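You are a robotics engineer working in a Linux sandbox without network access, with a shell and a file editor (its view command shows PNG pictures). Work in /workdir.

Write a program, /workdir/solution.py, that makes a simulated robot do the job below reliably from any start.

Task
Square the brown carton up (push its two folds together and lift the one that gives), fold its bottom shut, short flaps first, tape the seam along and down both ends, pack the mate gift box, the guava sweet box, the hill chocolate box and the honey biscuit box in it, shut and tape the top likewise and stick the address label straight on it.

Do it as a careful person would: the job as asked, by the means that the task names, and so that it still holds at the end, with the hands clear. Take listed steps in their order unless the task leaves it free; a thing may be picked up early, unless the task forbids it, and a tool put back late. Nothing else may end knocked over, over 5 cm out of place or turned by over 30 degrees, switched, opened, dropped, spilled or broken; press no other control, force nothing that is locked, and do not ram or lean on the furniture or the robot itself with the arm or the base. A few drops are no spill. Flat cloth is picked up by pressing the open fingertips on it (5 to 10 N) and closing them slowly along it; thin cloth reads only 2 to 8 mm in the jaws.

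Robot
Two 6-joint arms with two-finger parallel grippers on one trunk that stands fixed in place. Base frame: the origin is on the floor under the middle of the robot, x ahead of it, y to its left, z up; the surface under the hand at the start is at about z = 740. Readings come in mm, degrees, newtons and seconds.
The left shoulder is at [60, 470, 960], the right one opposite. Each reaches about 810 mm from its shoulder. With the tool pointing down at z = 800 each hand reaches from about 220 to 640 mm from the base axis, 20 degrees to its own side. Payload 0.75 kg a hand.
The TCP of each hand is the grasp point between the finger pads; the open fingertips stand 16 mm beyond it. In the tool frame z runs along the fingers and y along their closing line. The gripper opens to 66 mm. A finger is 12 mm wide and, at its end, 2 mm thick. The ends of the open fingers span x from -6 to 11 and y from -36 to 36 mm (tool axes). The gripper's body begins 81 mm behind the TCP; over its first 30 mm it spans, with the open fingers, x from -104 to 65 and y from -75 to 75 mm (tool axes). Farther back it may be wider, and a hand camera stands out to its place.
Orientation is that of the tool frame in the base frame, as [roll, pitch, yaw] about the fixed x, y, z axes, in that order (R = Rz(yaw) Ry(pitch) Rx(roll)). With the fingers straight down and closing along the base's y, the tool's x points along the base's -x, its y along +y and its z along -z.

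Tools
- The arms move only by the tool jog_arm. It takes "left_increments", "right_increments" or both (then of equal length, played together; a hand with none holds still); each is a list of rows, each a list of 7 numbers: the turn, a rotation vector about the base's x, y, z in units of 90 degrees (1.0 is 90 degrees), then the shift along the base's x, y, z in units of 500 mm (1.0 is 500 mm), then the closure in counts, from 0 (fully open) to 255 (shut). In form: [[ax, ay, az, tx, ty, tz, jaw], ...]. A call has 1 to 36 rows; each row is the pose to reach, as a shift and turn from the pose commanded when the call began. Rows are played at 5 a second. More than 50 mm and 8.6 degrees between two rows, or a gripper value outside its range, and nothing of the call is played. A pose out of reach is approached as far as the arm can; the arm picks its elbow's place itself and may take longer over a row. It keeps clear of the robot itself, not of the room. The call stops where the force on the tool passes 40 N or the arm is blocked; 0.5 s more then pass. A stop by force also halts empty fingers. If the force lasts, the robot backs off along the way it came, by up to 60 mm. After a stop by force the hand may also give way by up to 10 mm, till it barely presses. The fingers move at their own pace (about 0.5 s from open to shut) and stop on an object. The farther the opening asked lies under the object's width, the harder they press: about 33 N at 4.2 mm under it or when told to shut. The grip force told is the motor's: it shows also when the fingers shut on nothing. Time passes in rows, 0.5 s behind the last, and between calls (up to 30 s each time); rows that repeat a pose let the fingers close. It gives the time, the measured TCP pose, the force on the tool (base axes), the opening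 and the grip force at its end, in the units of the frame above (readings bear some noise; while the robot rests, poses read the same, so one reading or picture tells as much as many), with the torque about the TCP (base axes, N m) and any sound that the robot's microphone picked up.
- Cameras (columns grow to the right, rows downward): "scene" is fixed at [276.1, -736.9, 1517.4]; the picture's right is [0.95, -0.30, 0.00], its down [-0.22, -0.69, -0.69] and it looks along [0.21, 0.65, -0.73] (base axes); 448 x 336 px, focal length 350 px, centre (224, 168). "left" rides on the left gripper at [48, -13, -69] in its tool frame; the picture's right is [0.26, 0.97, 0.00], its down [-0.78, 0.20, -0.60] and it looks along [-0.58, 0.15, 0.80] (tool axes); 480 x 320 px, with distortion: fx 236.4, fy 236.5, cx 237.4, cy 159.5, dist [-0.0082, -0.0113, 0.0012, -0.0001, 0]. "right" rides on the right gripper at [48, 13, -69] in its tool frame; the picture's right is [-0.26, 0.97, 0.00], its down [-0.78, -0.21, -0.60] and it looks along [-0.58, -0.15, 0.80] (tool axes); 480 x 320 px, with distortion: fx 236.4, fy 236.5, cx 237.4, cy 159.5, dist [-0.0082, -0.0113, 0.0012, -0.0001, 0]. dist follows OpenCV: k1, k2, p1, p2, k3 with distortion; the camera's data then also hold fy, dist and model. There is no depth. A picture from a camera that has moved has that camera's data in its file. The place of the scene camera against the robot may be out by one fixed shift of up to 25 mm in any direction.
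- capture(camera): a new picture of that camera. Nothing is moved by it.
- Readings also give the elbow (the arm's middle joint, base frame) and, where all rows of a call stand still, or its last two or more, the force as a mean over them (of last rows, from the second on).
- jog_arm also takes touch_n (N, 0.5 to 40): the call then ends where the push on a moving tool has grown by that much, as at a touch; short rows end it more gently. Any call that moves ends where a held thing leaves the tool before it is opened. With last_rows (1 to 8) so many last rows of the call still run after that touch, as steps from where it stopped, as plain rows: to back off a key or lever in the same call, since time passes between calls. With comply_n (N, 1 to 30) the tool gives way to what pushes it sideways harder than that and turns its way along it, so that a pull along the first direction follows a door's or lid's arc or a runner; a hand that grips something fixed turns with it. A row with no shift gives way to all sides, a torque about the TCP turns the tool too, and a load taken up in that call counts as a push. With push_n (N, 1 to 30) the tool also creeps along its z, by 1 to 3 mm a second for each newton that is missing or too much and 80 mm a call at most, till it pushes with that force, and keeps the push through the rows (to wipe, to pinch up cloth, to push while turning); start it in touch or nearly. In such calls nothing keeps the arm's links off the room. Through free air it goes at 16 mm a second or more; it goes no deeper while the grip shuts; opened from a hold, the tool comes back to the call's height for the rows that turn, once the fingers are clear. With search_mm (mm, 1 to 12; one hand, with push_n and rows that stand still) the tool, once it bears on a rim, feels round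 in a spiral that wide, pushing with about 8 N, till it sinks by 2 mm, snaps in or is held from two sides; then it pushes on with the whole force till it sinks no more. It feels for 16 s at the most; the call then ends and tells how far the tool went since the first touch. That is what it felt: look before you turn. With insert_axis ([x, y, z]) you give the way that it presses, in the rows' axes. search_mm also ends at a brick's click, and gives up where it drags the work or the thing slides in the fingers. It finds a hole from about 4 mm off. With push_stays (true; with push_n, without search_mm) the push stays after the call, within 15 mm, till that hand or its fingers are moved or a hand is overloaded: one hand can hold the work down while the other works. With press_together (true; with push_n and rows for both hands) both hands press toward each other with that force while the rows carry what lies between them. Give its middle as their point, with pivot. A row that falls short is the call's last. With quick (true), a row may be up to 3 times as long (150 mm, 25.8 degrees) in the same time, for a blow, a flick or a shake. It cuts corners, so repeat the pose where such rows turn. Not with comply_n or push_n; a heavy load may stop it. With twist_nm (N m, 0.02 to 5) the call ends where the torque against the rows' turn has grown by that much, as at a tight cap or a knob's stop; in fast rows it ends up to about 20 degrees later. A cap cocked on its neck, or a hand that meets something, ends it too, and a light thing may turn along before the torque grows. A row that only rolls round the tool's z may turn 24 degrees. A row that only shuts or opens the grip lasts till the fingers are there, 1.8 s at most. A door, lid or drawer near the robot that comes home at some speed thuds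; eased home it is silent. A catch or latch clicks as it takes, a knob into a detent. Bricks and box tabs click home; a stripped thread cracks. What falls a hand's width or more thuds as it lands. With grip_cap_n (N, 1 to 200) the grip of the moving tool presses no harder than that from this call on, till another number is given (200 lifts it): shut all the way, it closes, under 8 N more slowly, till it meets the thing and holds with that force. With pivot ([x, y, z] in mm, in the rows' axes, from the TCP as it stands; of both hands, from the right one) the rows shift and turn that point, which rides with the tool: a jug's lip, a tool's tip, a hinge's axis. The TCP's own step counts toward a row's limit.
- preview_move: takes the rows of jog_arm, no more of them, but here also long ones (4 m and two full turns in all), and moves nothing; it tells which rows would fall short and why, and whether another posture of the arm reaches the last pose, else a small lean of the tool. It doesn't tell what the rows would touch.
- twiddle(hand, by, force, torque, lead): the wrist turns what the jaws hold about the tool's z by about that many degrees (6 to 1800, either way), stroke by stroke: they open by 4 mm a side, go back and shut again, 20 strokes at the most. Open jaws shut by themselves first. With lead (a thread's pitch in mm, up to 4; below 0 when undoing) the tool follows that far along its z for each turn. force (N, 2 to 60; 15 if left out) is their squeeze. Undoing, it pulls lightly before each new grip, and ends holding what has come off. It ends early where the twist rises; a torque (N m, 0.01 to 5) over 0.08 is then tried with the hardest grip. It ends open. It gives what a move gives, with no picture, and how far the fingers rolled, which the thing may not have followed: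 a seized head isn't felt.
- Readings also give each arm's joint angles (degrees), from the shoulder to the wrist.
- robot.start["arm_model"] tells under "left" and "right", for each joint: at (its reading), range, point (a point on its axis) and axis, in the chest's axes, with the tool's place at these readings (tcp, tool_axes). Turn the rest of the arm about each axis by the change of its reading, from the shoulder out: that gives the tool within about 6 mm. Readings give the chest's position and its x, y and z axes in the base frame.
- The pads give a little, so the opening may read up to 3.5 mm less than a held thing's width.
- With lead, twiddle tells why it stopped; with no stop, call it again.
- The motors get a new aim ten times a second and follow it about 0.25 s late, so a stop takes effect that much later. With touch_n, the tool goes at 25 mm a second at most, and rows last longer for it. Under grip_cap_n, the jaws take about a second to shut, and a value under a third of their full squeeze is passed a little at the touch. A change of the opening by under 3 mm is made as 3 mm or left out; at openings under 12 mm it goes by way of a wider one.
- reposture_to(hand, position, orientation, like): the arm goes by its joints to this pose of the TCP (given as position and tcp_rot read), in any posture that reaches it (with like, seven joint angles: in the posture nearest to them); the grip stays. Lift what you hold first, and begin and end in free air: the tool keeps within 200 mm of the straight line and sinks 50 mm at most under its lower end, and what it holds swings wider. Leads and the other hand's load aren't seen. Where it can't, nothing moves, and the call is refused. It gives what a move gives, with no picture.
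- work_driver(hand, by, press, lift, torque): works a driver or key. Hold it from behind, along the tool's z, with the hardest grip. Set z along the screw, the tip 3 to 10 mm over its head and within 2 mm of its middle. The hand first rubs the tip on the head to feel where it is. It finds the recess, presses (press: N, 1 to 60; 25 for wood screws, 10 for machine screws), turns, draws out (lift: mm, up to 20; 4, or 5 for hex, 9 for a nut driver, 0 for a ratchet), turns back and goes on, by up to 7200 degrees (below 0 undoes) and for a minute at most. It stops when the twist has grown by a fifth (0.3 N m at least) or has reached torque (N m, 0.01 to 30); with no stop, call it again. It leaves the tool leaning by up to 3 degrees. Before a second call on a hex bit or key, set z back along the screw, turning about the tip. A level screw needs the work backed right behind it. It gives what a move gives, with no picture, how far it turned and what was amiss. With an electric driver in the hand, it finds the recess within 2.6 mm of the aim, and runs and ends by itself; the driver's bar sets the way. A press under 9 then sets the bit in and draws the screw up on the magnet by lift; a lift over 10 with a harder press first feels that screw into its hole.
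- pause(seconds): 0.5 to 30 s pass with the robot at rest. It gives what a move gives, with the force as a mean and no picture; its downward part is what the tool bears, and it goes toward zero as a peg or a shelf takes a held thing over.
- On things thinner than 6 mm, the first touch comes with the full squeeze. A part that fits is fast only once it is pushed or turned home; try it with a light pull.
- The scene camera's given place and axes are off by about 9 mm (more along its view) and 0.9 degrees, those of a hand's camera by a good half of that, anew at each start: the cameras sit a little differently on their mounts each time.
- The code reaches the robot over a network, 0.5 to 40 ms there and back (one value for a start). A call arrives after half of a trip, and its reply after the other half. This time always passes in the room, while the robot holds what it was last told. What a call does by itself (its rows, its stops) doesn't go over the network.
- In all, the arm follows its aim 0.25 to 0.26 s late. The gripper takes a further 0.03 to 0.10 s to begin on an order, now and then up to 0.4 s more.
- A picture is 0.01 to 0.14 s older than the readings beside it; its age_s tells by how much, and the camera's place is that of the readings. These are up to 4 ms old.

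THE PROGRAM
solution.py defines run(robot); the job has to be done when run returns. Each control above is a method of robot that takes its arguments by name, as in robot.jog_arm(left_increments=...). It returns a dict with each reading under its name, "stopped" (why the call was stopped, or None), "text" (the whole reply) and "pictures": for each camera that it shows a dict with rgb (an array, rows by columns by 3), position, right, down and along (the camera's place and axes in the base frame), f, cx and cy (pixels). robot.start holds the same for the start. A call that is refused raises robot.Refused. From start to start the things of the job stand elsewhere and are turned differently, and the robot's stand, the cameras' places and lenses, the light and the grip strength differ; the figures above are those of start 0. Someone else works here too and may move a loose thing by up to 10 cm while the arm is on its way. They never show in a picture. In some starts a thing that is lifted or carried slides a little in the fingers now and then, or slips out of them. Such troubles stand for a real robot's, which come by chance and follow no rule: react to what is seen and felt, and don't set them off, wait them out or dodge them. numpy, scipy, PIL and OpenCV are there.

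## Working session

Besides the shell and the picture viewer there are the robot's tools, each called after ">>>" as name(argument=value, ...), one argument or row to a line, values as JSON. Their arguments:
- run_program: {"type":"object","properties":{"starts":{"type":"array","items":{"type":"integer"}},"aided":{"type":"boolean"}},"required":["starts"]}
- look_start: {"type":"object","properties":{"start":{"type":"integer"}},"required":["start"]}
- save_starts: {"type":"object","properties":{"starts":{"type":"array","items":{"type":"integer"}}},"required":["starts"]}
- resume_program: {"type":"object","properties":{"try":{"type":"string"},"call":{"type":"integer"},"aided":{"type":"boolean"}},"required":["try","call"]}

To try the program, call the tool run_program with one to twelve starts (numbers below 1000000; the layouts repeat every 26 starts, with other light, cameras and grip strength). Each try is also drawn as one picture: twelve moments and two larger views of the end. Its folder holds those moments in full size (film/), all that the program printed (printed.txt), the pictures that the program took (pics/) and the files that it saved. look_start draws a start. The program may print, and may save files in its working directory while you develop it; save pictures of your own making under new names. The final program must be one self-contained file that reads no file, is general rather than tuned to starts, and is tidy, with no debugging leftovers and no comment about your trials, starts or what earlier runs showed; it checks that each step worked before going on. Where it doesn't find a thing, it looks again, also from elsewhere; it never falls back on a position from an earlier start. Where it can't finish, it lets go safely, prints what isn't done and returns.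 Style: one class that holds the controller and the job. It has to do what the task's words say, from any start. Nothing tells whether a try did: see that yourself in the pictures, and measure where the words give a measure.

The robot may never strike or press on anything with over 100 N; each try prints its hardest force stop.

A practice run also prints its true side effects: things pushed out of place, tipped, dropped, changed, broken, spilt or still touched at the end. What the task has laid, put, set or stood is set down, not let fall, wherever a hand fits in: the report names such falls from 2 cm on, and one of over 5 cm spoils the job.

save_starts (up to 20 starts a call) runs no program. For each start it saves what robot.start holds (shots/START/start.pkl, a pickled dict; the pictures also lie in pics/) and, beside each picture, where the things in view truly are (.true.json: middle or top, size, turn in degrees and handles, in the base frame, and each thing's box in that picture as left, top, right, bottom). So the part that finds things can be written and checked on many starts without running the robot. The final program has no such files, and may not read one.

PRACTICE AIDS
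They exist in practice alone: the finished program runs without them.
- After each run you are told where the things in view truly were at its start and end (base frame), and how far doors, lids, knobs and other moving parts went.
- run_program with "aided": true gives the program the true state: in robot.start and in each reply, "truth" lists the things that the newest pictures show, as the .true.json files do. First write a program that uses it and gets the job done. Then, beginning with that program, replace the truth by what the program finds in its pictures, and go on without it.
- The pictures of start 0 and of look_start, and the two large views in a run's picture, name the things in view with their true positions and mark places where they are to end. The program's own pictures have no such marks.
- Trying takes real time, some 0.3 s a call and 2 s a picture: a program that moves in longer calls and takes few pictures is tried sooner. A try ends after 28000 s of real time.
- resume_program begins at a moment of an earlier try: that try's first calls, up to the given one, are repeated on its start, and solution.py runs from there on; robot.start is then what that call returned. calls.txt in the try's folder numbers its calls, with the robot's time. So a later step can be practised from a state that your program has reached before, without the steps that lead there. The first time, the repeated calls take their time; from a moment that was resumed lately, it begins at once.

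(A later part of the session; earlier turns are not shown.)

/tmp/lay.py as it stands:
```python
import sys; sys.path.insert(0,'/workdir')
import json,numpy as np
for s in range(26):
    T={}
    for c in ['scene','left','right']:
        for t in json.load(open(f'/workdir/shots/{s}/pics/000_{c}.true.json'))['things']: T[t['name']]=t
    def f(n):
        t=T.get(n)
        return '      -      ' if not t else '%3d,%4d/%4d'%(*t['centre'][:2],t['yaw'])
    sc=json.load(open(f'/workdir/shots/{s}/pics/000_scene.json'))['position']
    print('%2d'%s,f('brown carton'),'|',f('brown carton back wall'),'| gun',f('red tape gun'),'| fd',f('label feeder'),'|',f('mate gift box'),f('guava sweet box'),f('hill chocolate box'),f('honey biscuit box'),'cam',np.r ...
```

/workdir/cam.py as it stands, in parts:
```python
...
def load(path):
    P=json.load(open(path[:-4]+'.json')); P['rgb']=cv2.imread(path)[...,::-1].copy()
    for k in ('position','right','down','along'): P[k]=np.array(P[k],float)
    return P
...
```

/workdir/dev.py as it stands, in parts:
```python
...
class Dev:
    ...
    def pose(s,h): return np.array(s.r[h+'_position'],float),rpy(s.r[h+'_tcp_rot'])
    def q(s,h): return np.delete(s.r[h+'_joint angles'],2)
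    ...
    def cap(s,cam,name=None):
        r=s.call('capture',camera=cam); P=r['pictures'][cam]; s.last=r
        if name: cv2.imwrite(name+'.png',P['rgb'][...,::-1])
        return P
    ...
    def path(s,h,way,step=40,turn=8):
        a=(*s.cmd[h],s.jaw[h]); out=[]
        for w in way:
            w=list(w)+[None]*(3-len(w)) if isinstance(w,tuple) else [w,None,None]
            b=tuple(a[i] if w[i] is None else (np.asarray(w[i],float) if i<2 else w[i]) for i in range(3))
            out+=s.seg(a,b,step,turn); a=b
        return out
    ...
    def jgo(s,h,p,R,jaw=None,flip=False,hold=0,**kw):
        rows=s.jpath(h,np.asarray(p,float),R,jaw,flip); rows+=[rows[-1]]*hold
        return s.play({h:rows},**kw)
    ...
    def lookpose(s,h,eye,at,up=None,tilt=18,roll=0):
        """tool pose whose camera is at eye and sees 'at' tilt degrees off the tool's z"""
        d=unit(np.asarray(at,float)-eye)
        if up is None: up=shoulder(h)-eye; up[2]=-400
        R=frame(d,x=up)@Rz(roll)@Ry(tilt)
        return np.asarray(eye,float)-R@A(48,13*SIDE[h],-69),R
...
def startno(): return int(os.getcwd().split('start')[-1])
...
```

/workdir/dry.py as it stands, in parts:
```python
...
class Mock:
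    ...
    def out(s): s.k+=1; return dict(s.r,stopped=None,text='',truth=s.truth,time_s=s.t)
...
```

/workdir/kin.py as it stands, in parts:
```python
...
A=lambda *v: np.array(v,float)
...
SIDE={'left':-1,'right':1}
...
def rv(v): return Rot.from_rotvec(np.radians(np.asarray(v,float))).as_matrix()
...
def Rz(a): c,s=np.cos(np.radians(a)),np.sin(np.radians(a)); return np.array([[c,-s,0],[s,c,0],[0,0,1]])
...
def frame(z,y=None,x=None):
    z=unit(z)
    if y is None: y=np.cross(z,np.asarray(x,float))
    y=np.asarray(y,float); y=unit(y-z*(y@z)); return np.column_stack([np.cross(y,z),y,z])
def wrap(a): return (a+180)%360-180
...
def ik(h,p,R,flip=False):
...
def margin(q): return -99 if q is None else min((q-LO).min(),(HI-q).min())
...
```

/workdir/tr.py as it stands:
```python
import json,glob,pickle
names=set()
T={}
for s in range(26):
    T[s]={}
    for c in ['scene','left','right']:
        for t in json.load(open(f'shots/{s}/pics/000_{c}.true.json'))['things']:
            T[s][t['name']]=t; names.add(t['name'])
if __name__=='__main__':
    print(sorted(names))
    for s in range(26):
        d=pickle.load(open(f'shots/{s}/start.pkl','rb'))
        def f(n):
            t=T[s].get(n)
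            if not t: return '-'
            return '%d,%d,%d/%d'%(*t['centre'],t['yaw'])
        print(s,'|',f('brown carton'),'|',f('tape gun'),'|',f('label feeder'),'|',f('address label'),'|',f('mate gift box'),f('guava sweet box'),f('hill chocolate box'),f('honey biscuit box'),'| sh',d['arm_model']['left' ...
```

```bash
cd /workdir; sed -i "s/t\['yaw'\])/t.get('yaw',999))/" /tmp/lay.py; python3 /tmp/lay.py; for r in 066 067 068; do ls -la --time-style=full-iso runs/${r}_start13/ | head -8; done
```

```text
 0 420,-165/ -90 | 420,-335/ 999 | gun       -       | fd 616,  80/ -90 | 330,  25/   0 326, 167/ 131 481,  93/-162 497, 194/ -89 cam [ 276 -737 1517]
 1 329,-183/ -99 | 303,-351/ 999 | gun       -       | fd       -       | 477,  21/ -14 274, 159/  28 513, 188/  13 391, 173/ -62 cam [  95 -852 1401]
 2       -       | 454,-349/ 999 | gun       -       | fd 640, -33/ -74 | 314,  30/  -4 356, 133/-132       -       498,  -6/   7 cam [ 319 -913 1523]
 3 476,-256/ -83 | 497,-424/ 999 | gun       -       | fd       -       | 324, -43/  24 347, 118/ 129 494, -44/   0 519,  78/ -84 cam [  55 -807 1350]
 4 335,-196/-101 | 302,-362/ 999 | gun       -       | fd       -       | 294,  30/   0 277, 142/ -92 454,  35/  64 406, 173/  -2 cam [  99 -752 1428]
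 5 379,-136/ -87 | 387,-306/ 999 | gun       -       | fd 663, 125/ -60 | 461,  54/   5 477, 296/  -6 331, 128/ 149 307, 262/ 112 cam [ 241 -607 1634]
 6 370,-215/ -90 | 370,-385/ 999 | gun       -       | fd       -       | 280, -25/   0 307,  71/-127 415, -25/   0 456, 152/ 101 cam [ 113 -841 1412]
 7 439,-205/ -92 | 433,-374/ 999 | gun       -       | fd       -       | 318, -27/  -4 358, 186/  -2 471,   8/ -81 355,  84/  12 cam [ 360  529 1428]
 8 380,-300/ -79 | 413,-467/ 999 | gun 520,-660/   8 | fd       -       | 313, -84/  12 387, 151/ 157 454,-103/-156 456,  20/  30 cam [  64  441 1942]
 9 395,-171/ -76 | 435,-337/ 999 | gun       -       | fd 575, 112/ -85 | 264,  30/  23 378, 274/ -16 397,  36/  12 369, 173/ -35 cam [ -50  216 1654]
10 377,-176/ -60 | 461,-323/ 999 | gun       -       | fd 602,  81/ -71 | 276,  67/ 119 387, 202/ 169 590, -94/ -45 415,  88/ -10 cam [ 311 -781 1463]
11 420,-115/ -90 | 420,-285/ 999 | gun       -       | fd       -       | 330,  75/   0 341, 250/-101 469, 135/ 170 518, 261/-157 cam [ 178 -730 1435]
12 496, -83/ -73 | 544,-246/ 999 | gun       -       | fd 681, 161/ -88 | 337, 122/  16 299, 292/  13 510, 159/ -25 495, 317/  56 cam [ 209 -529 1550]
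13 417, -67/ -90 | 416,-237/ 999 | gun       -       | fd 638, 121/ -76 | 360, 134/  50 309, 264/-138 490, 172/ -16 434, 314/ -30 cam [ 252  654 1486]
14 444,-158/-115 | 373,-312/ 999 | gun       -       | fd 646, 111/ -74 | 337,  62/ -10 323, 180/   4 464,  93/ -25 505, 211/  21 cam [ 200 -655 1508]
15       -       | 403,-332/ 999 | gun       -       | fd       -       | 382,  14/  -8       -       514,  15/   5 433, 121/ -19 cam [-487 1115 2093]
16       -       | 320,-235/ 999 | gun       -       | fd 516, 180/ -90 | 247, 227/-108 417, 314/ -87 356,  89/ 175 365, 225/   0 cam [-188  470 1482]
17 370,-215/ -90 | 370,-385/ 999 | gun       -       | fd       -       | 280, -25/   0 278, 112/-129 422,  80/ 162 446, 164/   9 cam [  16  335 1567]
18 370,-165/ -90 | 370,-335/ 999 | gun       -       | fd 566,  80/ -90 | 280,  25/   0 318, 157/  76 415,  25/   0 438, 138/ -57 cam [ 119 -830 1360]
19 408,-221/ -66 | 478,-376/ 999 | gun       -       | fd 616, -40/-120 | 266, 100/  93 317, -18/  32 373, 202/  66 446,  -2/  -9 cam [ 280 -814 1508]
20 426,-142/-112 | 363,-300/ 999 | gun       -       | fd 655, 132/ -98 | 349,  78/  10 326, 238/-137 516,  47/  19 458, 236/  -9 cam [ -325 -1038  1956]
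21 349,-123/ -89 | 351,-293/ 999 | gun       -       | fd       -       | 322,  70/ -12 327, 191/ 104 450, 109/-105 475, 276/-139 cam [ 263 -646 1642]
22 324,-202/ -82 | 348,-371/ 999 | gun 439,-550/  19 | fd       -       | 280,  26/ -13 253, 120/  -9 419,  56/ -17 412, 209/ -40 cam [  22 -748 1429]
23 286, -71/ -85 | 300,-240/ 999 | gun       -       | fd 639, 110/-106 | 299, 113/ 177 255, 266/  22 423,  95/  -1 455, 224/ -26 cam [ 124  449 1619]
24 335,-102/ -87 | 343,-271/ 999 | gun       -       | fd 633, 129/ -91 | 271, 113/   0 335, 355/ -62 397, 147/-112 459, 270/  76 cam [  94  494 1576]
25 339,-183/ -90 | 340,-353/ 999 | gun       -       | fd 564, 155/ -76 | 279,  32/ -12 409,  66/ 112 534, -31/  22 425, 213/ 172 cam [ 180 -224 1740]
total 1644
drwxr-xr-x  4 agent agent    4096 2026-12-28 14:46:39.222668297 +0000 .
drwxr-xr-x 71 agent agent    4096 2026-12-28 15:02:28.090702977 +0000 ..
-rw-r--r--  1 agent agent    1849 1970-01-01 00:00:00.000000000 +0000 calls.txt
drwxr-xr-x  2 agent agent    4096 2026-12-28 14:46:39.214668297 +0000 film
-rw-r--r--  1 agent agent 1490615 1970-01-01 00:00:00.000000000 +0000 film.png
drwxr-xr-x  2 agent agent    4096 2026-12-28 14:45:29.561702304 +0000 pics
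-rw-r--r--  1 agent agent    1018 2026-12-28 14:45:29.569081104 +0000 printed.txt
total 4196
drwxr-xr-x  4 agent agent    4096 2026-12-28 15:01:03.466699884 +0000 .
drwxr-xr-x 71 agent agent    4096 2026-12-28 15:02:28.090702977 +0000 ..
-rw-r--r--  1 agent agent  267627 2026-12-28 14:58:41.156497381 +0000 a0.png
-rw-r--r--  1 agent agent  269060 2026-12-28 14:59:06.107274594 +0000 a1.png
-rw-r--r--  1 agent agent  268737 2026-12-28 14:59:18.043033733 +0000 a2.png
-rw-r--r--  1 agent agent  268738 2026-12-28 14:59:29.999578430 +0000 a3.png
-rw-r--r--  1 agent agent  268480 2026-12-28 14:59:40.326745405 +0000 a4.png
total 2472
drwxr-xr-x  4 agent agent    4096 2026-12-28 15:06:59.138712884 +0000 .
drwxr-xr-x 71 agent agent    4096 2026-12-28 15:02:28.090702977 +0000 ..
-rw-r--r--  1 agent agent  268350 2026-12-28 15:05:22.722709360 +0000 a2.png
-rw-r--r--  1 agent agent  268189 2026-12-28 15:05:33.546709756 +0000 a3.png
-rw-r--r--  1 agent agent  268548 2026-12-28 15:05:42.810780719 +0000 a4.png
-rw-r--r--  1 agent agent  267795 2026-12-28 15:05:52.358710443 +0000 a5.png
-rw-r--r--  1 agent agent    1923 1970-01-01 00:00:00.000000000 +0000 calls.txt
```

```bash
cd /workdir; cat > solution.py <<'E'
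import sys; sys.path.insert(0,'/workdir')
from dev import *
def run(robot):
    d=Dev(robot); d.lax=1; rng=np.random.default_rng(startno()); out=[]; t0=time.time()
    at=A(430,130,760)
    def pick(h):
        while True:
            eye=A(rng.uniform(230,560),rng.uniform(0,400) if h=='left' else rng.uniform(-330,-20),rng.uniform(960,1200))
            p,R=d.lookpose(h,eye,at,tilt=rng.uniform(20,40),roll=rng.uniform(-110,110))
            if margin(ik(h,p,R))>12 and abs(ik(h,p,R)[4])>15 and p[2]>900 and (p[1]>20 if h=='left' else p[1]<-20) and R[2,2]<0.1 and (p+R@A(-120,0,-120))[2]>880: return p,R
    for h,o in (('left','right'),('right','left')):
        d.jgo(o,A(330,-SIDE[o]*520,1100),frame(-Z,Y),quiet=True)
        for k in range(14):
            d.jgo(h,*pick(h),quiet=True); P=d.cap(h)
            out.append(dict(h=h,P=P,truth=d.last['truth'],q=d.q(h),pose=d.pose(h)))
    pickle.dump(out,open('cal.pkl','wb')); print(time.time()-t0,d.r['time_s']); print(out[0]['truth'][:2])
E
python3 dry.py 13; python3 dry.py 0; python3 dry.py 11
```

```text
calls 58 time 83 pics 28

calls 58 time 89 pics 28

calls 58 time 76 pics 28
```

>>> run_program(
  starts=[13],
  aided=true,
)

```text
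start 13: the program ran to its end; ended at 84 s after 58 calls; force stops 0; side effects: none; picture: runs/069_start13/film.png
truly, at the start (base frame, mm): brown carton middle [417.0, -67.0, 742.0], turned -90.0 degrees; mate gift box middle [360.0, 134.0, 760.0], turned 50.0 degrees; brown carton inside top [372.0, -67.0, 828.0], turned -90.0 degrees; guava sweet box middle [309.0, 264.0, 757.0], turned -138.0 degrees; hill chocolate box middle [490.0, 172.0, 753.0], turned -16.0 degrees; honey biscuit box middle [434.0, 314.0, 760.0], turned -30.0 degrees; address label middle [613.0, 115.0, 815.0], turned -76.0 degrees; brown carton left bottom flap middle [327.0, -31.0, 749.0], turned to 0.0 degrees (shut 90.0, open 0.0); brown carton front bottom flap middle [323.0, -66.0, 742.0], turned to 0.0 degrees (shut 90.0, open 0.0); brown carton left wall middle [417.0, -32.0, 749.0], turned to 2.0 degrees (shut 90.0, open 0.0); brown carton left top flap middle [507.0, -32.0, 749.0], turned to 0.0 degrees (shut 90.0, open 0.0); brown carton back bottom flap middle [322.0, -236.0, 752.0], turned to 0.0 degrees (shut 90.0, open 0.0); brown carton front top flap middle [510.0, -68.0, 742.0], turned to 0.0 degrees (shut 90.0, open 0.0); brown carton back wall middle [416.0, -237.0, 752.0], turned to 178.0 degrees (shut 90.0, open 0.0); brown carton back top flap middle [509.0, -237.0, 752.0], turned to 0.0 degrees (shut 90.0, open 0.0); label feeder middle [638.0, 121.0, 777.0], turned -76.0 degrees
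truly, at the end (base frame, mm): brown carton middle [417.0, -67.0, 742.0], turned -90.0 degrees; mate gift box middle [360.0, 134.0, 760.0], turned 50.0 degrees; brown carton inside top [372.0, -67.0, 828.0], turned -90.0 degrees; guava sweet box middle [309.0, 264.0, 757.0], turned -138.0 degrees; hill chocolate box middle [490.0, 172.0, 753.0], turned -16.0 degrees; honey biscuit box middle [434.0, 314.0, 760.0], turned -30.0 degrees; address label middle [613.0, 115.0, 815.0], turned -76.0 degrees; brown carton left wall middle [417.0, -32.0, 749.0], turned to 2.0 degrees (shut 90.0, open 0.0); brown carton front bottom flap middle [323.0, -66.0, 742.0], turned to 0.0 degrees (shut 90.0, open 0.0); brown carton left bottom flap middle [327.0, -31.0, 749.0], turned to 0.0 degrees (shut 90.0, open 0.0); brown carton front top flap middle [510.0, -68.0, 742.0], turned to 0.0 degrees (shut 90.0, open 0.0); brown carton back wall middle [416.0, -237.0, 752.0], turned to 178.0 degrees (shut 90.0, open 0.0); brown carton left top flap middle [507.0, -32.0, 749.0], turned to 0.0 degrees (shut 90.0, open 0.0); brown carton back bottom flap middle [322.0, -236.0, 752.0], turned to 0.0 degrees (shut 90.0, open 0.0); brown carton back top flap middle [509.0, -237.0, 752.0], turned to 0.0 degrees (shut 90.0, open 0.0); label feeder middle [638.0, 121.0, 777.0], turned -76.0 degrees
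truly, parts that move: brown carton left bottom flap turns from 90 (shut) to 0 (open) degrees: 0 at the start, 0 to 0 on the way, 0 at the end; brown carton front bottom flap turns from 90 (shut) to 0 (open) degrees: 0 at the start, 0 to 0 on the way, 0 at the end; brown carton left wall turns from 90 (shut) to 0 (open) degrees: 2 at the start, 2 to 2 on the way, 2 at the end; brown carton left top flap turns from 90 (shut) to 0 (open) degrees: 0 at the start, 0 to 0 on the way, 0 at the end; brown carton back bottom flap turns from 90 (shut) to 0 (open) degrees: 0 at the start, 0 to 0 on the way, 0 at the end; brown carton front top flap turns from 90 (shut) to 0 (open) degrees: 0 at the start, 0 to 0 on the way, 0 at the end; brown carton back wall turns from 90 (shut) to 0 (open) degrees: 178 at the start, 178 to 178 on the way, 178 at the end; brown carton back top flap turns from 90 (shut) to 0 (open) degrees: 0 at the start, 0 to 0 on the way, 0 at the end
234.52593445777893 84.5
[{'name': 'brown carton', 'centre': [417.0, -67.0, 742.0], 'size': [240.0, 101.0, 4.0], 'yaw': -90.0, 'tilt': 0, 'foot_top_z': [740.0, 743.0]}, {'name': 'mate gift box', 'centre': [360.0, 134.0, 760.0], 'size': [105.0, 55.0, 40.0], 'yaw': 50.0, 'tilt': 0, 'foot_top_z': [740.0, 780.0]}]
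```

>>> run_program(
  starts=[11],
  aided=true,
)

```text
start 11: the program ran to its end; ended at 77 s after 58 calls; force stops 0; side effects: none; picture: runs/070_start11/film.png
truly, at the start (base frame, mm): brown carton middle [420.0, -115.0, 742.0], turned -90.0 degrees; mate gift box middle [330.0, 75.0, 760.0], turned 0.0 degrees; brown carton inside top [375.0, -115.0, 828.0], turned -90.0 degrees; guava sweet box middle [341.0, 250.0, 757.0], turned -101.0 degrees; hill chocolate box middle [469.0, 135.0, 753.0], turned 170.0 degrees; honey biscuit box middle [518.0, 261.0, 760.0], turned -157.0 degrees; address label middle [590.0, 130.0, 815.0], turned -90.0 degrees; brown carton left bottom flap middle [330.0, -80.0, 749.0], turned to 0.0 degrees (shut 90.0, open 0.0); brown carton front bottom flap middle [326.0, -115.0, 742.0], turned to 0.0 degrees (shut 90.0, open 0.0); brown carton left wall middle [420.0, -80.0, 749.0], turned to 2.0 degrees (shut 90.0, open 0.0); brown carton left top flap middle [510.0, -80.0, 749.0], turned to 0.0 degrees (shut 90.0, open 0.0); brown carton front top flap middle [514.0, -115.0, 742.0], turned to 0.0 degrees (shut 90.0, open 0.0); brown carton back bottom flap middle [326.0, -285.0, 752.0], turned to 0.0 degrees (shut 90.0, open 0.0); brown carton back wall middle [420.0, -285.0, 752.0], turned to 178.0 degrees (shut 90.0, open 0.0); brown carton right bottom flap middle [330.0, -320.0, 745.0], turned to -0.0 degrees (shut 90.0, open 0.0); brown carton right wall middle [420.0, -320.0, 745.0], turned to 2.0 degrees (shut 90.0, open 0.0)
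truly, at the end (base frame, mm): brown carton middle [420.0, -115.0, 742.0], turned -90.0 degrees; mate gift box middle [330.0, 75.0, 760.0], turned 0.0 degrees; brown carton inside top [375.0, -115.0, 828.0], turned -90.0 degrees; guava sweet box middle [341.0, 250.0, 757.0], turned -101.0 degrees; hill chocolate box middle [469.0, 135.0, 753.0], turned 170.0 degrees; honey biscuit box middle [518.0, 261.0, 760.0], turned -157.0 degrees; address label middle [590.0, 130.0, 815.0], turned -90.0 degrees; brown carton back bottom flap middle [326.0, -285.0, 752.0], turned to 0.0 degrees (shut 90.0, open 0.0); brown carton right bottom flap middle [330.0, -320.0, 745.0], turned to -0.0 degrees (shut 90.0, open 0.0); brown carton back wall middle [420.0, -285.0, 752.0], turned to 178.0 degrees (shut 90.0, open 0.0); brown carton front bottom flap middle [326.0, -115.0, 742.0], turned to 0.0 degrees (shut 90.0, open 0.0); brown carton left bottom flap middle [330.0, -80.0, 749.0], turned to 0.0 degrees (shut 90.0, open 0.0); brown carton right wall middle [420.0, -320.0, 745.0], turned to 2.0 degrees (shut 90.0, open 0.0); brown carton left wall middle [420.0, -80.0, 749.0], turned to 2.0 degrees (shut 90.0, open 0.0); brown carton back top flap middle [514.0, -285.0, 752.0], turned to 0.0 degrees (shut 90.0, open 0.0); brown carton right top flap middle [510.0, -320.0, 745.0], turned to -0.0 degrees (shut 90.0, open 0.0)
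truly, parts that move: brown carton left bottom flap turns from 90 (shut) to 0 (open) degrees: 0 at the start, 0 to 0 on the way, 0 at the end; brown carton front bottom flap turns from 90 (shut) to 0 (open) degrees: 0 at the start, 0 to 0 on the way, 0 at the end; brown carton left wall turns from 90 (shut) to 0 (open) degrees: 2 at the start, 2 to 2 on the way, 2 at the end; brown carton left top flap turns from 90 (shut) to 0 (open) degrees: 0 at the start, 0 to 0 on the way, 0 at the end; brown carton front top flap turns from 90 (shut) to 0 (open) degrees: 0 at the start, 0 to 0 on the way, 0 at the end; brown carton back bottom flap turns from 90 (shut) to 0 (open) degrees: 0 at the start, 0 to 0 on the way, 0 at the end; brown carton back wall turns from 90 (shut) to 0 (open) degrees: 178 at the start, 178 to 178 on the way, 178 at the end; brown carton right bottom flap turns from 90 (shut) to 0 (open) degrees: -0 at the start, -0 to -0 on the way, -0 at the end
233.08714699745178 77.3
[{'name': 'brown carton', 'centre': [420.0, -115.0, 742.0], 'size': [240.0, 101.0, 4.0], 'yaw': -90.0, 'tilt': 0, 'foot_top_z': [740.0, 743.0]}, {'name': 'mate gift box', 'centre': [330.0, 75.0, 760.0], 'size': [105.0, 55.0, 40.0], 'yaw': 0.0, 'tilt': 0, 'foot_top_z': [740.0, 780.0]}]
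```

```bash
cd /workdir; for r in runs/069* runs/070*; do ls -la --time-style=full-iso $r | grep -E 'solution|printed|cal.pkl'; done
```

```text
-rw-r--r--  1 agent agent 12996733 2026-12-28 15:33:39.618771380 +0000 cal.pkl
-rw-r--r--  1 agent agent      311 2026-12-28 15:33:39.618771380 +0000 printed.txt
-rw-r--r--  1 agent agent      995 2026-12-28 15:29:44.287288340 +0000 solution.py
-rw-r--r--  1 agent agent 13004633 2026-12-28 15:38:39.994782359 +0000 cal.pkl
-rw-r--r--  1 agent agent      310 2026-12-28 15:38:39.994782359 +0000 printed.txt
-rw-r--r--  1 agent agent      995 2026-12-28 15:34:45.913678302 +0000 solution.py
```

```bash
cd /workdir; ls -la --time-style=full-iso runs/069_start13/pics | head -14; python3 - <<'E'
import pickle,cv2,numpy as np
o=pickle.load(open('runs/069_start13/cal.pkl','rb'))
print(o[0]['P'].keys(), {k:v for k,v in o[0]['P'].items() if k!='rgb'})
ims=[x['P']['rgb'][...,::-1] for x in o[:6]+o[14:20]]
M=np.vstack([np.hstack(ims[i:i+3]) for i in range(0,12,3)])
cv2.imwrite('view/a.png',M)
E
```

```text
total 7056
drwxr-xr-x 2 agent agent   4096 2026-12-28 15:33:39.607104104 +0000 .
drwxr-xr-x 4 agent agent   4096 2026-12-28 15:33:54.302771917 +0000 ..
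-rw-r--r-- 1 agent agent    275 1970-01-01 00:00:00.000000000 +0000 000_left.json
-rw-r--r-- 1 agent agent 224346 1970-01-01 00:00:00.000000000 +0000 000_left.png
-rw-r--r-- 1 agent agent    275 1970-01-01 00:00:00.000000000 +0000 000_right.json
-rw-r--r-- 1 agent agent 218936 1970-01-01 00:00:00.000000000 +0000 000_right.png
-rw-r--r-- 1 agent agent    193 1970-01-01 00:00:00.000000000 +0000 000_scene.json
-rw-r--r-- 1 agent agent 250592 1970-01-01 00:00:00.000000000 +0000 000_scene.png
-rw-r--r-- 1 agent agent    276 1970-01-01 00:00:00.000000000 +0000 004_left.json
-rw-r--r-- 1 agent agent 238821 1970-01-01 00:00:00.000000000 +0000 004_left.png
-rw-r--r-- 1 agent agent    277 1970-01-01 00:00:00.000000000 +0000 006_left.json
-rw-r--r-- 1 agent agent 216241 1970-01-01 00:00:00.000000000 +0000 006_left.png
-rw-r--r-- 1 agent agent    276 1970-01-01 00:00:00.000000000 +0000 008_left.json
dict_keys(['position', 'right', 'down', 'along', 'f', 'cx', 'cy', 'fy', 'dist', 'model', 'age_s', 'rgb']) {'position': array([324.1, 324.1, 983.1]), 'right': array([0.8747, 0.0724, 0.4793]), 'down': array([-0.3099, -0.677 ,  0.6675]), 'along': array([ 0.3728, -0.7324, -0.5697]), 'f': 236.4, 'cx': 237.4, 'cy': 159.5, 'fy': 236.5, 'dist': array([-0.0082, -0.0113,  0.0012, -0.0001,  0.    ]), 'model': 'radial', 'age_s': 0.086}
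```

View /workdir/view/a.png

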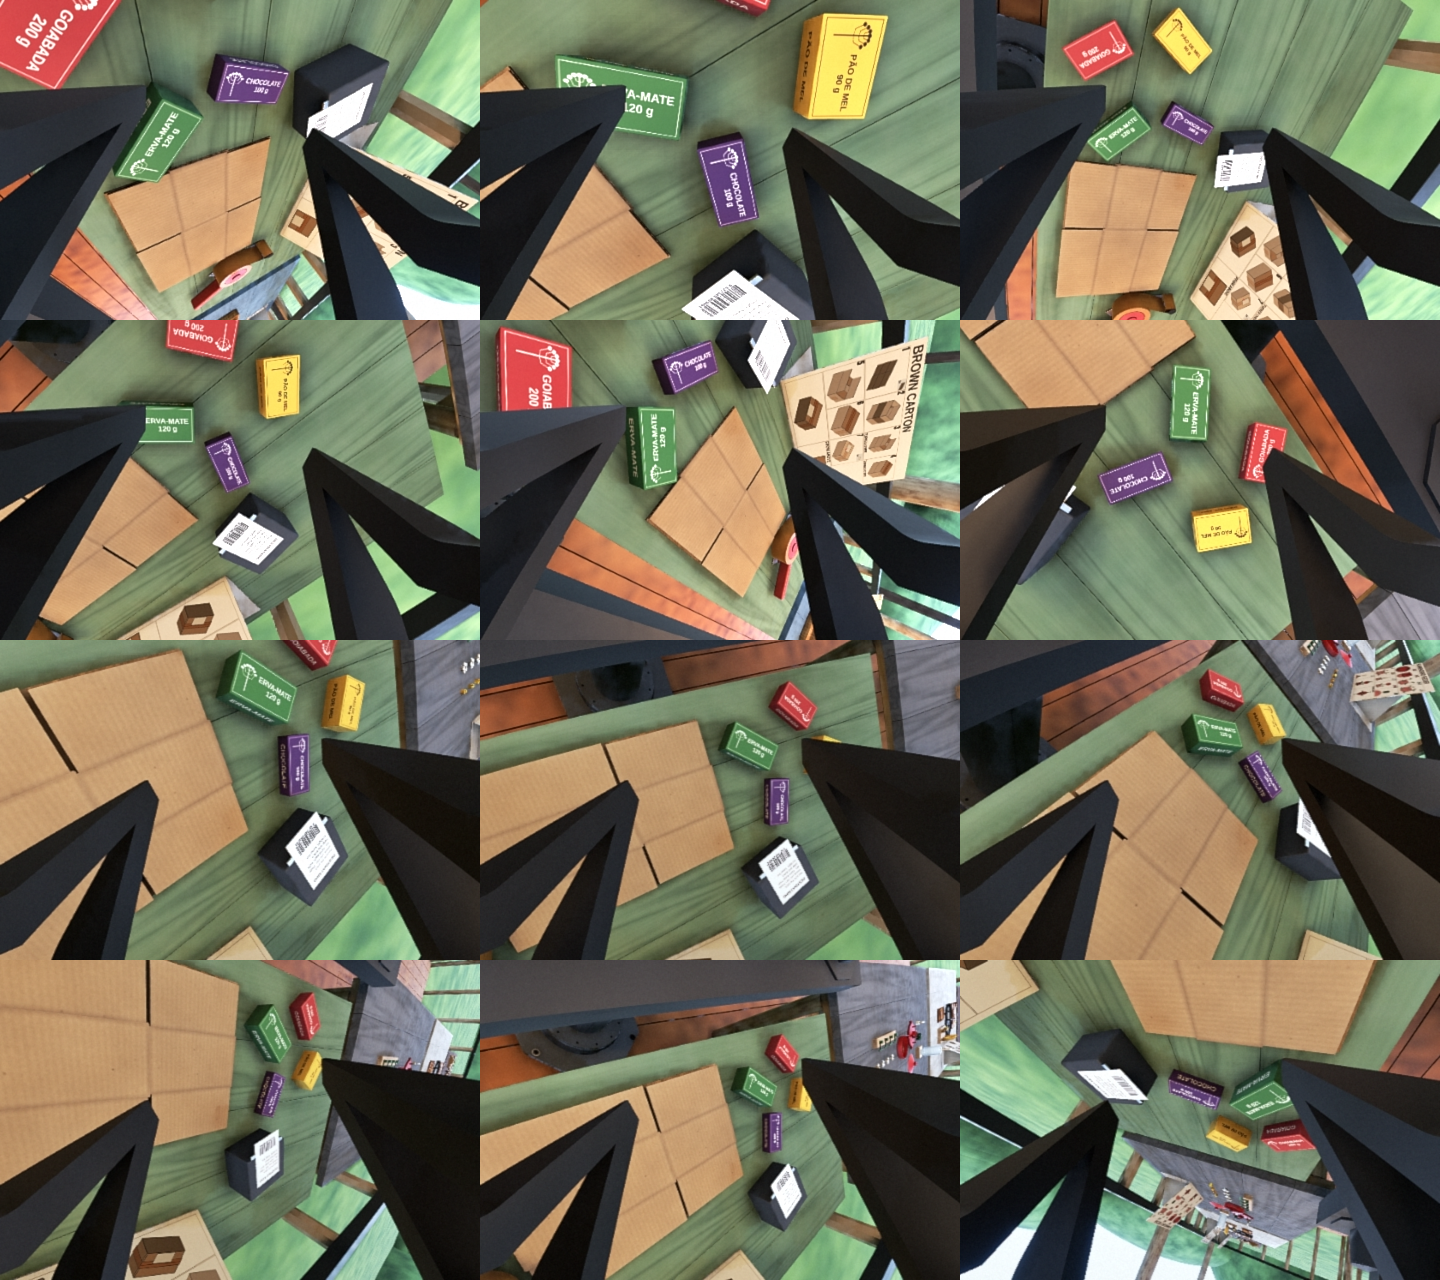

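```bash
cd /workdir; cat > vis.py <<'E'
import numpy as np, cv2
from kin import *
# hue (deg), hue half-width, least saturation, least value
COL={'carton':(29,14,0.28,0.15),'mate':(135,28,0.45,0.08),'guava':(356,13,0.5,0.15),'chocolate':(268,30,0.35,0.08),'honey':(46,11,0.62,0.25)}
SIZE={'mate':(105,55,40),'guava':(90,54,34),'chocolate':(100,48,26),'honey':(85,55,40)}
class View:
    def __init__(s,P):
        s.K=np.array([[P['f'],0,P['cx']],[0,P.get('fy',P['f']),P['cy']],[0,0,1.]])
        s.rgb=cv2.undistort(P['rgb'],s.K,np.array(P.get('dist',np.zeros(5)),float))
        s.eye=np.array(P['position'],float); s.R=np.column_stack([P['right'],P['down'],P['along']])
        s.hsv=cv2.cvtColor(cv2.GaussianBlur(s.rgb,(0,0),0.6).astype(np.float32)/255,cv2.COLOR_RGB2HSV)
    def project(s,pts,e=np.zeros(6)):
        c=(pts-s.eye-e[3:])@(s.R@rv(e[:3])); return (c@s.K.T)[...,:2]/np.maximum(c[...,2:],1)
    def mask(s,name):
        h0,dh,s0,v0=COL[name]; h,sa,v=np.moveaxis(s.hsv,2,0)
        return (np.abs(wrap(h-h0))<dh)&(sa>s0)&(v>v0)
def cuboid(c,yaw,size):
    q=np.array([[-1,-1],[1,-1],[1,1],[-1,1]])*np.array(size[:2])/2
    lo=np.column_stack([q,np.zeros(4)])@Rz(yaw).T+c; hi=lo+Z*size[2]
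    return np.array([hi]+[[lo[i-1],lo[i],hi[i],hi[i-1]] for i in range(4)])
def inside(Q,p):
    d=np.roll(Q,-1,1)-Q; r=p[:,None,None]-Q
    c=d[...,0]*r[...,1]-d[...,1]*r[...,0]
    return ((c>0).all(2)|(c<0).all(2)).any(1)
def outline(Q,shape,gap=5):
    """face, edge, share along it and outward normal of points on the outline of the projected quads"""
    d=np.roll(Q,-1,1)-Q; L=np.linalg.norm(d,axis=2); n=np.clip(L//gap,1,60).astype(int).ravel()
    k=np.repeat(np.arange(len(n)),n); t=(np.concatenate([np.arange(m) for m in n])+0.5)/n[k]; f,e=np.divmod(k,4)
    p=Q[f,e]+t[:,None]*d[f,e]; N=d[f,e][:,::-1]*[1,-1]/(L[f,e,None]+1e-9)
    a,b=inside(Q,p+0.7*N),inside(Q,p-0.7*N)
    ok=(a!=b)&(p>4).all(1)&(p<np.array(shape[1::-1])-5).all(1)
    N=N*np.where(a,-1,1)[:,None]
    return f[ok],e[ok],t[ok],N[ok]
def sample(im,p): return cv2.remap(im,p[...,0].astype(np.float32),p[...,1].astype(np.float32),cv2.INTER_LINEAR,borderMode=cv2.BORDER_REPLICATE)
def edges(v,M,p,N,reach):
    s=np.arange(-reach-3,reach+3.1,0.5); line=p[:,None]+s[:,None]*N[:,None]
    m=sample(M,line); C=np.cumsum(m,1); w=8
    step=(2*C[:,w:-w]-C[:,:-2*w]-C[:,2*w:])/w; so=s[w:-w]+0.25
    k=np.argmax(step-0.25*np.abs(so)/reach,1); i=np.arange(len(p)); good=step[i,k]>0.55
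    rgb=sample(v.rgb.astype(np.float32),line); g=np.linalg.norm(rgb[:,2:]-rgb[:,:-2],axis=2); sg=s[1:-1]
    g=g**3*(np.abs(sg-so[k,None])<1.8); o=(g*sg).sum(1)/(g.sum(1)+1e-9)
    out=sample(v.hsv,(p+(o+3.5)[:,None]*N)[:,None])[:,0]
    good&=(out[:,2]>0.2)|(out[:,1]>0.35)&(out[:,2]>0.1)
    return o,good
def fitcam(v,things,e,prior=A(4,4,4,15,15,15),reaches=(14,10,6,4,3,3)):
    Ms={n:cv2.morphologyEx(v.mask(n).astype(np.uint8),cv2.MORPH_CLOSE,np.ones((3,3))).astype(np.float32) for n,_ in things}
    for r in reaches:
        W=[];Ns=[];T=[]
        for n,F in things:
            f,k,t,N=outline(v.project(F,e),v.rgb.shape)
            if len(f)==0: continue
            w=F[f,k]+t[:,None]*(F[f,(k+1)%4]-F[f,k]); p=v.project(w,e); o,g=edges(v,Ms[n],p,N,r+1)
            W.append(w[g]); Ns.append(N[g]); T.append((p+o[:,None]*N)[g])
        W,Ns,T=map(np.concatenate,(W,Ns,T))
        res=lambda e:((v.project(W,e)-T)*Ns).sum(1)
        for it in range(4):
            r0=res(e); J=np.array([(res(e+d*0.01)-r0)/0.01 for d in np.eye(6)]).T
            w=1/(1+(r0/max(0.6,r/5))**2); H=J.T@(J*w[:,None])+np.diag(1/prior**2)
            e=e-np.linalg.solve(H,J.T@(w*r0)+e/prior**2)
    r0=res(e)
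    return e,np.median(np.abs(r0)),(np.abs(r0)<1).sum(),len(r0),T
E
cat > calib.py <<'E'
import pickle,sys
from vis import *
from tr import T as TT
np.set_printoptions(precision=1,suppress=True,linewidth=200)
NAME={'mate':'mate gift box','guava':'guava sweet box','chocolate':'hill chocolate box','honey':'honey biscuit box'}
def flat(c,yaw):
    u=Rz(yaw)@X; w=np.cross(Z,u); c=A(c[0],c[1],0)
    return np.array([[c+a*u+b*w+z*Z for a,b,z in ((-122,-135,747),(292,-135,750),(292,135,750),(-122,135,747))]])
res=[]
for run,st in ((69,13),(70,11)):
    o=pickle.load(open(f'runs/{run:03d}_start{st}/cal.pkl','rb')); tr={}
    for x in o:
        for t in x['truth']: tr[t['name']]=t
    things=[(n,cuboid(A(*tr[m]['centre'][:2],740),tr[m]['yaw'],SIZE[n])) for n,m in NAME.items()]+[('carton',flat(tr['brown carton']['centre'],tr['brown carton']['yaw']))]
    ims=[]
    for x in o:
        v=View(x['P']); best=None
        Ms={n:cv2.blur(v.mask(n).astype(np.float32),(5,5)) for n in NAME}
        pts={n:np.array([F[0].mean(0)+a*(F[0][1]-F[0][0])+b*(F[0][3]-F[0][0]) for a in (-.45,-.2,0,.2,.45) for b in (-.42,0,.42)]) for n,F in things[:4]}
        for a in np.arange(-6,6.1,.75):
            for b in np.arange(-6,6.1,.75):
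                e=A(a,b,0,0,0,0); sc=sum(sample(Ms[n],v.project(p,e)[None]).sum() for n,p in pts.items())
                if best is None or sc>best[0]: best=(sc,e)
        e,med,n1,n,Tg=fitcam(v,things,best[1]); Rt=x['pose'][1]
        dR=v.R@e[:3]
        tcp=x['pose'][0]; dt=e[3:]+rv(dR)@(tcp-v.eye)-(tcp-v.eye)
        print(st,x['h'][0],'q',np.round(x['q']).astype(int),'rot tool',Rt.T@dR,'base',dR,'dpos',e[3:],'dtcp',dt,'%.2f %d/%d'%(med,n1,n))
        res.append(dict(st=st,h=x['h'],q=x['q'],pose=x['pose'],eye=v.eye,Rc=v.R,e=e,n1=n1,n=n))
        im=v.rgb.copy()
        for _,F in things: cv2.polylines(im,[np.int32(q*8) for q in v.project(F,e)],True,(0,255,255),1,cv2.LINE_AA,3)
        ims.append(im[...,::-1])
    cv2.imwrite(f'view/c{st}.png',np.vstack([np.hstack(ims[i:i+3]) for i in (0,3,14)]))
pickle.dump(res,open('calres.pkl','wb'))
E
time python3 calib.py
```

```text
13 l q [ 40  -9 132 -21  30 -47] rot tool [-1.4  2.8  1.7] base [ 2.8 -2.2  0.1] dpos [ -0.4 -12.4   5. ] dtcp [ 1.7 -9.8  3.3] 0.45 128/187
13 l q [39 27 81  2 85 -6] rot tool [-5.4  4.2 -2.7] base [ 7.2 -0.9  1.1] dpos [  5.1 -14.9  12.1] dtcp [ 6.6 -4.4 11.2] 0.45 90/136
13 l q [ 43  -4  84 -15  97 -47] rot tool [ 0.3  3.9 -2. ] base [3.4 0.1 2.9] dpos [20.6 -8.5  9.8] dtcp [22.2 -2.7  7.8] 0.35 163/218
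13 l q [ 46  11  76  -7 102  -6] rot tool [-4.1  3.7 -2.3] base [ 5.5 -1.3  1.9] dpos [ 11.3 -16.9   9. ] dtcp [13.4 -8.4  8.9] 0.55 107/162
13 l q [ 69 -22 140 -57  47 -30] rot tool [-0.1  1.9  0.3] base [ 1.  -1.4  1. ] dpos [  8.7 -15.7  19.3] dtcp [ 11.  -14.1  19.1] 0.60 138/200
13 l q [ 23  31  55  35 106  69] rot tool [-1.5 -7.3 -0. ] base [ 5.7 -4.9 -0.4] dpos [-38.5 -10.3   0.7] dtcp [-31.3  -1.9   1.3] 0.79 89/158
13 l q [ 35   4  86 -11  74 -94] rot tool [-0.1  4.1 -0. ] base [ 2.9 -2.8  1. ] dpos [-4.1 -8.4  7.6] dtcp [ 0.1 -4.6  5.6] 0.69 82/134
13 l q [ 58  19  58 -24 101 -84] rot tool [ 0.4  2.3 -2.4] base [ 1.  -1.8  2.6] dpos [9.3 1.2 1.2] dtcp [13.   2.8  0.9] 0.30 117/157
13 l q [ 23   7 100  27  79  10] rot tool [-6.   0.9 -0.3] base [ 5.9  0.1 -1.3] dpos [ 0.3 -9.6  0.9] dtcp [-0.3 -2.3 -1.1] 0.35 164/205
13 l q [ 47  -8 100  20  70  84] rot tool [-2.6 -5.2  0.5] base [ 5.3 -2.2  0.5] dpos [ -9.4 -13.  -16.6] dtcp [ -6.4  -5.3 -14.7] 0.39 93/118
13 l q [ 54  43  48 -34 108 -60] rot tool [-2.9  3.8 -3.5] base [ 2.1 -5.4  1.1] dpos [-9.8 -5.9  6.2] dtcp [-2.1 -2.5  8.1] 0.54 120/189
13 l q [ 48  30  44 -20 114 -62] rot tool [-0.6  5.2 -2.5] base [ 4.6 -2.6  2.5] dpos [  3.7 -19.7   6.3] dtcp [  8.2 -12.6   5.2] 0.55 124/215
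13 l q [ 31  20  77  -6  80 -84] rot tool [-0.2  6.1 -0.3] base [ 5.3 -2.9  0.7] dpos [ -3.7 -17.7  13.3] dtcp [  0.5 -10.8   9.4] 0.52 118/178
13 l q [ 26   4  97  14  84 -15] rot tool [-4.9  3.1 -0.6] base [ 5.8 -0.6 -0.3] dpos [ 5.1 -8.3  6.1] dtcp [ 5.6 -1.1  3.4] 0.46 137/198
13 r q [38 23 82 42 67 23] rot tool [ 1.  -1.8  1. ] base [-1.3 -0.9 -1.7] dpos [-8.3 12.2 -7.8] dtcp [-6.1  9.6 -8.1] 0.33 99/137
13 r q [39 23 55 37 99 41] rot tool [-0.5 -1.6  0.9] base [ 0.1 -0.9 -1.6] dpos [ -7.5   3.1 -15.9] dtcp [ -5.5   2.8 -15.5] 0.51 97/153
13 r q [ 19  12 114  72  74   3] rot tool [-2.6  2.6  0.3] base [3.4 1.4 0.4] dpos [  1.8 -19.  -18.6] dtcp [ -0.2 -15.2 -15.8] 0.55 100/127
13 r q [ 17  15  86  45  89 -18] rot tool [ 0.8 -1.1  1.9] base [-0.9  0.1 -2.1] dpos [-10.9  10.9  -3. ] dtcp [-8.9  9.1 -4. ] 0.31 94/106
13 r q [ 21 -10 111  49  87   5] rot tool [-0.1 -1.1 -0.3] base [ 0.3 -0.9 -0.6] dpos [ -4.9   2.5 -21.6] dtcp [ -3.3   2.6 -21. ] 0.34 109/150
13 r q [ 54   5 111 -11  32 -39] rot tool [ 3.9 -0.3  2.9] base [ 2.4 -2.5 -3.4] dpos [-24.9   5.4 -14.3] dtcp [-19.1   5.1 -10. ] 0.96 50/97
13 r q [ 63 -12  93 -19  80 -35] rot tool [ 1.7 -1.3  1.7] base [ 2.2 -1.3 -1.1] dpos [ -3.5   3.1 -16.3] dtcp [ -1.2   4.4 -13.3] 0.36 78/96
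13 r q [  2  12 100  68  96  28] rot tool [-1.8  1.6 -0.2] base [ 2.3  0.4 -0.4] dpos [ -8.1 -24.2 -22.7] dtcp [ -8.1 -21.7 -20.5] 0.34 96/123
13 r q [ 58  12  78  -8  77 -24] rot tool [ 0.5 -0.7  2.2] base [ 1.2 -0.3 -2. ] dpos [ -1.7   6.3 -11.1] dtcp [ 0.5  6.3 -9.8] 0.31 62/92
13 r q [ 14  19  97  55  90 -15] rot tool [-1.9 -0.5 -0.2] base [ 1.8  0.3 -0.8] dpos [ -5.8 -14.  -19.1] dtcp [ -5.3 -12.4 -17.2] 0.48 96/134
13 r q [25 32 62 64 97 52] rot tool [ 0.9 -1.4  1.7] base [-2.2  0.3 -0.7] dpos [-6.4 14.7 -1.1] dtcp [-6.2 12.  -2.6] 0.30 91/113
13 r q [ 35  -8 116  11  50 -56] rot tool [-0.7 -4.3  2.5] base [ 4.7  1.1 -1.2] dpos [  7.1 -19.3 -23. ] dtcp [  7.7 -16.4 -17.9] 0.56 76/104
13 r q [ 72   4  94 -30  64 -23] rot tool [ 0.9 -0.4  2. ] base [ 1.6 -0.5 -1.5] dpos [ -6.1   7.1 -10.1] dtcp [-4.1  7.5 -8.1] 0.28 66/91
13 r q [ 34  30  65  31  88 -15] rot tool [-3.8 -4.1 -0.8] base [ 5.5 -0.  -1.1] dpos [  0.  -24.5 -30.4] dtcp [  1.1 -19.2 -24.9] 0.59 65/100
11 l q [ 39 -10 109  14  62  64] rot tool [-1.2  1.8 -5. ] base [-0.4  3.8  3.9] dpos [  7.  -20.8  16. ] dtcp [  1.5 -18.5  13.2] 0.70 83/141
11 l q [28  5 93 27 79 58] rot tool [ 0.6  1.3 -3.6] base [-0.7  2.2  3.1] dpos [  4.2 -18.8  17.4] dtcp [  0.8 -18.8  16.6] 0.56 99/161
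11 l q [ 21  -1 124  44  61   5] rot tool [ 2.2 -1.5 -2.3] base [-1.4 -0.   3.2] dpos [-6.5  3.1 24.3] dtcp [-4.9  3.1 25. ] 0.96 78/151
11 l q [ 80  34  76 -52 100 -40] rot tool [ 5.4 -1.2  0.2] base [0.3 3.9 3.9] dpos [ 9.6  5.9 -3.8] dtcp [ 4.7  9.5 -7. ] 0.82 80/140
11 l q [ 38   5 116   0  36 -78] rot tool [ 0.1 -1.4 -4.5] base [-2.5  1.7  3.5] dpos [-1.4  9.4 -1.2] dtcp [1.  7.8 1.3] 0.49 134/204
11 l q [34 36 59 17 94 64] rot tool [ 2.2  5.6 -2.1] base [-4.   4.2  2.8] dpos [11.9  8.5  7.5] dtcp [5.  3.2 5.4] 0.31 93/112
11 l q [ 52 -28 127 -20  58 -29] rot tool [ 3.8 -0.8 -4. ] base [-2.6  4.2  2.6] dpos [-0.8  4.1 -1.2] dtcp [-1.8  3.9 -1.9] 0.65 115/169
11 l q [ 56  15  79   6  71 115] rot tool [ 0.4 -0.3 -1.5] base [-0.  -0.1  1.6] dpos [-17.9  -9.8  -8.9] dtcp [-18.6  -9.3  -8.9] 0.59 127/166
11 l q [  8  -4  86  22 106 -16] rot tool [ 4.1 -0.6 -1.5] base [-3.6  1.9  1.7] dpos [ 5.8 -0.1 13.9] dtcp [ 4.6 -3.5 15.1] 0.46 116/145
11 l q [ 19   5 116  36  53 -28] rot tool [ 2.8 -1.7 -4.5] base [-3.3  1.9  4. ] dpos [ 1.5 -0.4  6.3] dtcp [ 2.6 -0.   7.1] 0.37 130/185
11 l q [ 34  -7  97  -4  87 -39] rot tool [ 3.8 -1.8 -1.7] base [-3.   3.   1.6] dpos [0.1 2.5 9.7] dtcp [-2.3 -0.2 10.2] 0.40 120/170
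11 l q [ 65  16  74 -36 108 -35] rot tool [ 2.4 -0.7 -0.2] base [-0.9  2.1  1.3] dpos [-8.5  5.9 -6.3] dtcp [-11.1   5.6  -7.6] 0.76 103/163
11 l q [ 49   0 121  20  39  63] rot tool [ 0.7  1.2 -3.9] base [-1.4  2.2  3.2] dpos [1.4 0.5 6.1] dtcp [-1.7  0.9  4.4] 0.48 84/127
11 l q [ 58  34  77 -26  92   1] rot tool [-2.2 14.   2.4] base [13.3  4.7  3. ] dpos [ 23.3 -57.5  27.5] dtcp [ 16.8 -38.8  26.7] 0.54 68/113
11 r q [ 64   3 118 -46  33  -5] rot tool [ 1.5 -0.5 -4.5] base [-1.9 -2.7  3.5] dpos [-6.3  4.9  2.1] dtcp [-8.7  5.9  1.6] 0.65 89/131
11 r q [ 51 -22 118  -7  59 -33] rot tool [ 0.8 -0.4 -3.9] base [-1.  -1.8  3.4] dpos [ 1.1  5.8 -2.6] dtcp [-1.2  7.1 -2.5] 0.37 102/124
11 r q [ 27  27  78  34  73 -61] rot tool [-3.4 -3.6 -4.8] base [5.1 0.  4.7] dpos [ 21.7 -24.5  -8.9] dtcp [ 15.5 -20.4  -2.1] 0.94 47/91
11 r q [ 34  12 116  58  54 -26] rot tool [-3.1  2.   1.6] base [2.  3.4 0.5] dpos [ 9.1 -3.3 34.9] dtcp [ 5.3 -1.2 35. ] 1.08 43/95
11 r q [ 37  -2 105  30  63 -11] rot tool [-0.9  1.6  2. ] base [-0.4  2.6 -0.8] dpos [10.1 30.1 37.4] dtcp [ 8.3 29.2 35.1] 0.93 49/90
11 r q [ 16  27  70  52 100   7] rot tool [ 1.3 -0.9 -2.8] base [ 0.1 -2.9  1.4] dpos [-1.4  4.8  0.7] dtcp [0.7 5.2 1.4] 0.40 118/157
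11 r q [45 27 70 26 78 15] rot tool [ 2.6 -2.3 -2.9] base [-0.7 -4.1  1.7] dpos [-14.8  13.   -1.5] dtcp [-10.9  13.1   0.4] 0.50 76/121
11 r q [ 32  17  54  16  99 -52] rot tool [ 0.9  1.2 -2.9] base [-1.2 -1.7  2.5] dpos [-7.7 11.1  8.9] dtcp [-9.1 10.6  7.9] 0.57 89/121
11 r q [  7  33  92  61 101 -16] rot tool [-5.7  3.1 -1.3] base [6.  2.7 0.7] dpos [ 28.2  -4.8 -29.2] dtcp [ 25.1   0.  -21.7] 1.11 39/80
11 r q [38 19 94 52 56 30] rot tool [ 0.4 -2.5 -4.5] base [-0.6 -4.8  1.7] dpos [-9.4  7.8 -8.5] dtcp [-4.2  8.  -6.2] 0.38 90/131
11 r q [ 11  26  78  51 108  -6] rot tool [ 1.3 -0.9 -3. ] base [ 0.7 -3.1  1.2] dpos [-4.5  3.3 -1.1] dtcp [-2.5  4.1 -0.2] 0.36 127/168
11 r q [ 24   2  91  25  82 -47] rot tool [-3.8  3.8  3.2] base [-2.3  5.8 -0.7] dpos [26.1 18.1 55. ] dtcp [21.6 15.8 50.1] 0.95 49/91
11 r q [ 34  -2 102   4  54 -79] rot tool [ 0.4  0.6 -3.9] base [-1.7 -1.7  3.2] dpos [-7.1  5.3  2.9] dtcp [-9.3  4.7  1.4] 0.27 86/120
11 r q [ 73 -31 144 -72  48 -16] rot tool [ 0.5 -0.7 -3.6] base [-2.5 -1.2  2.4] dpos [-0.5  8.2 -0.3] dtcp [-2.4  8.  -2.5] 0.44 93/114
real	0m3.421s
user	0m3.483s
sys	0m0.167s
```

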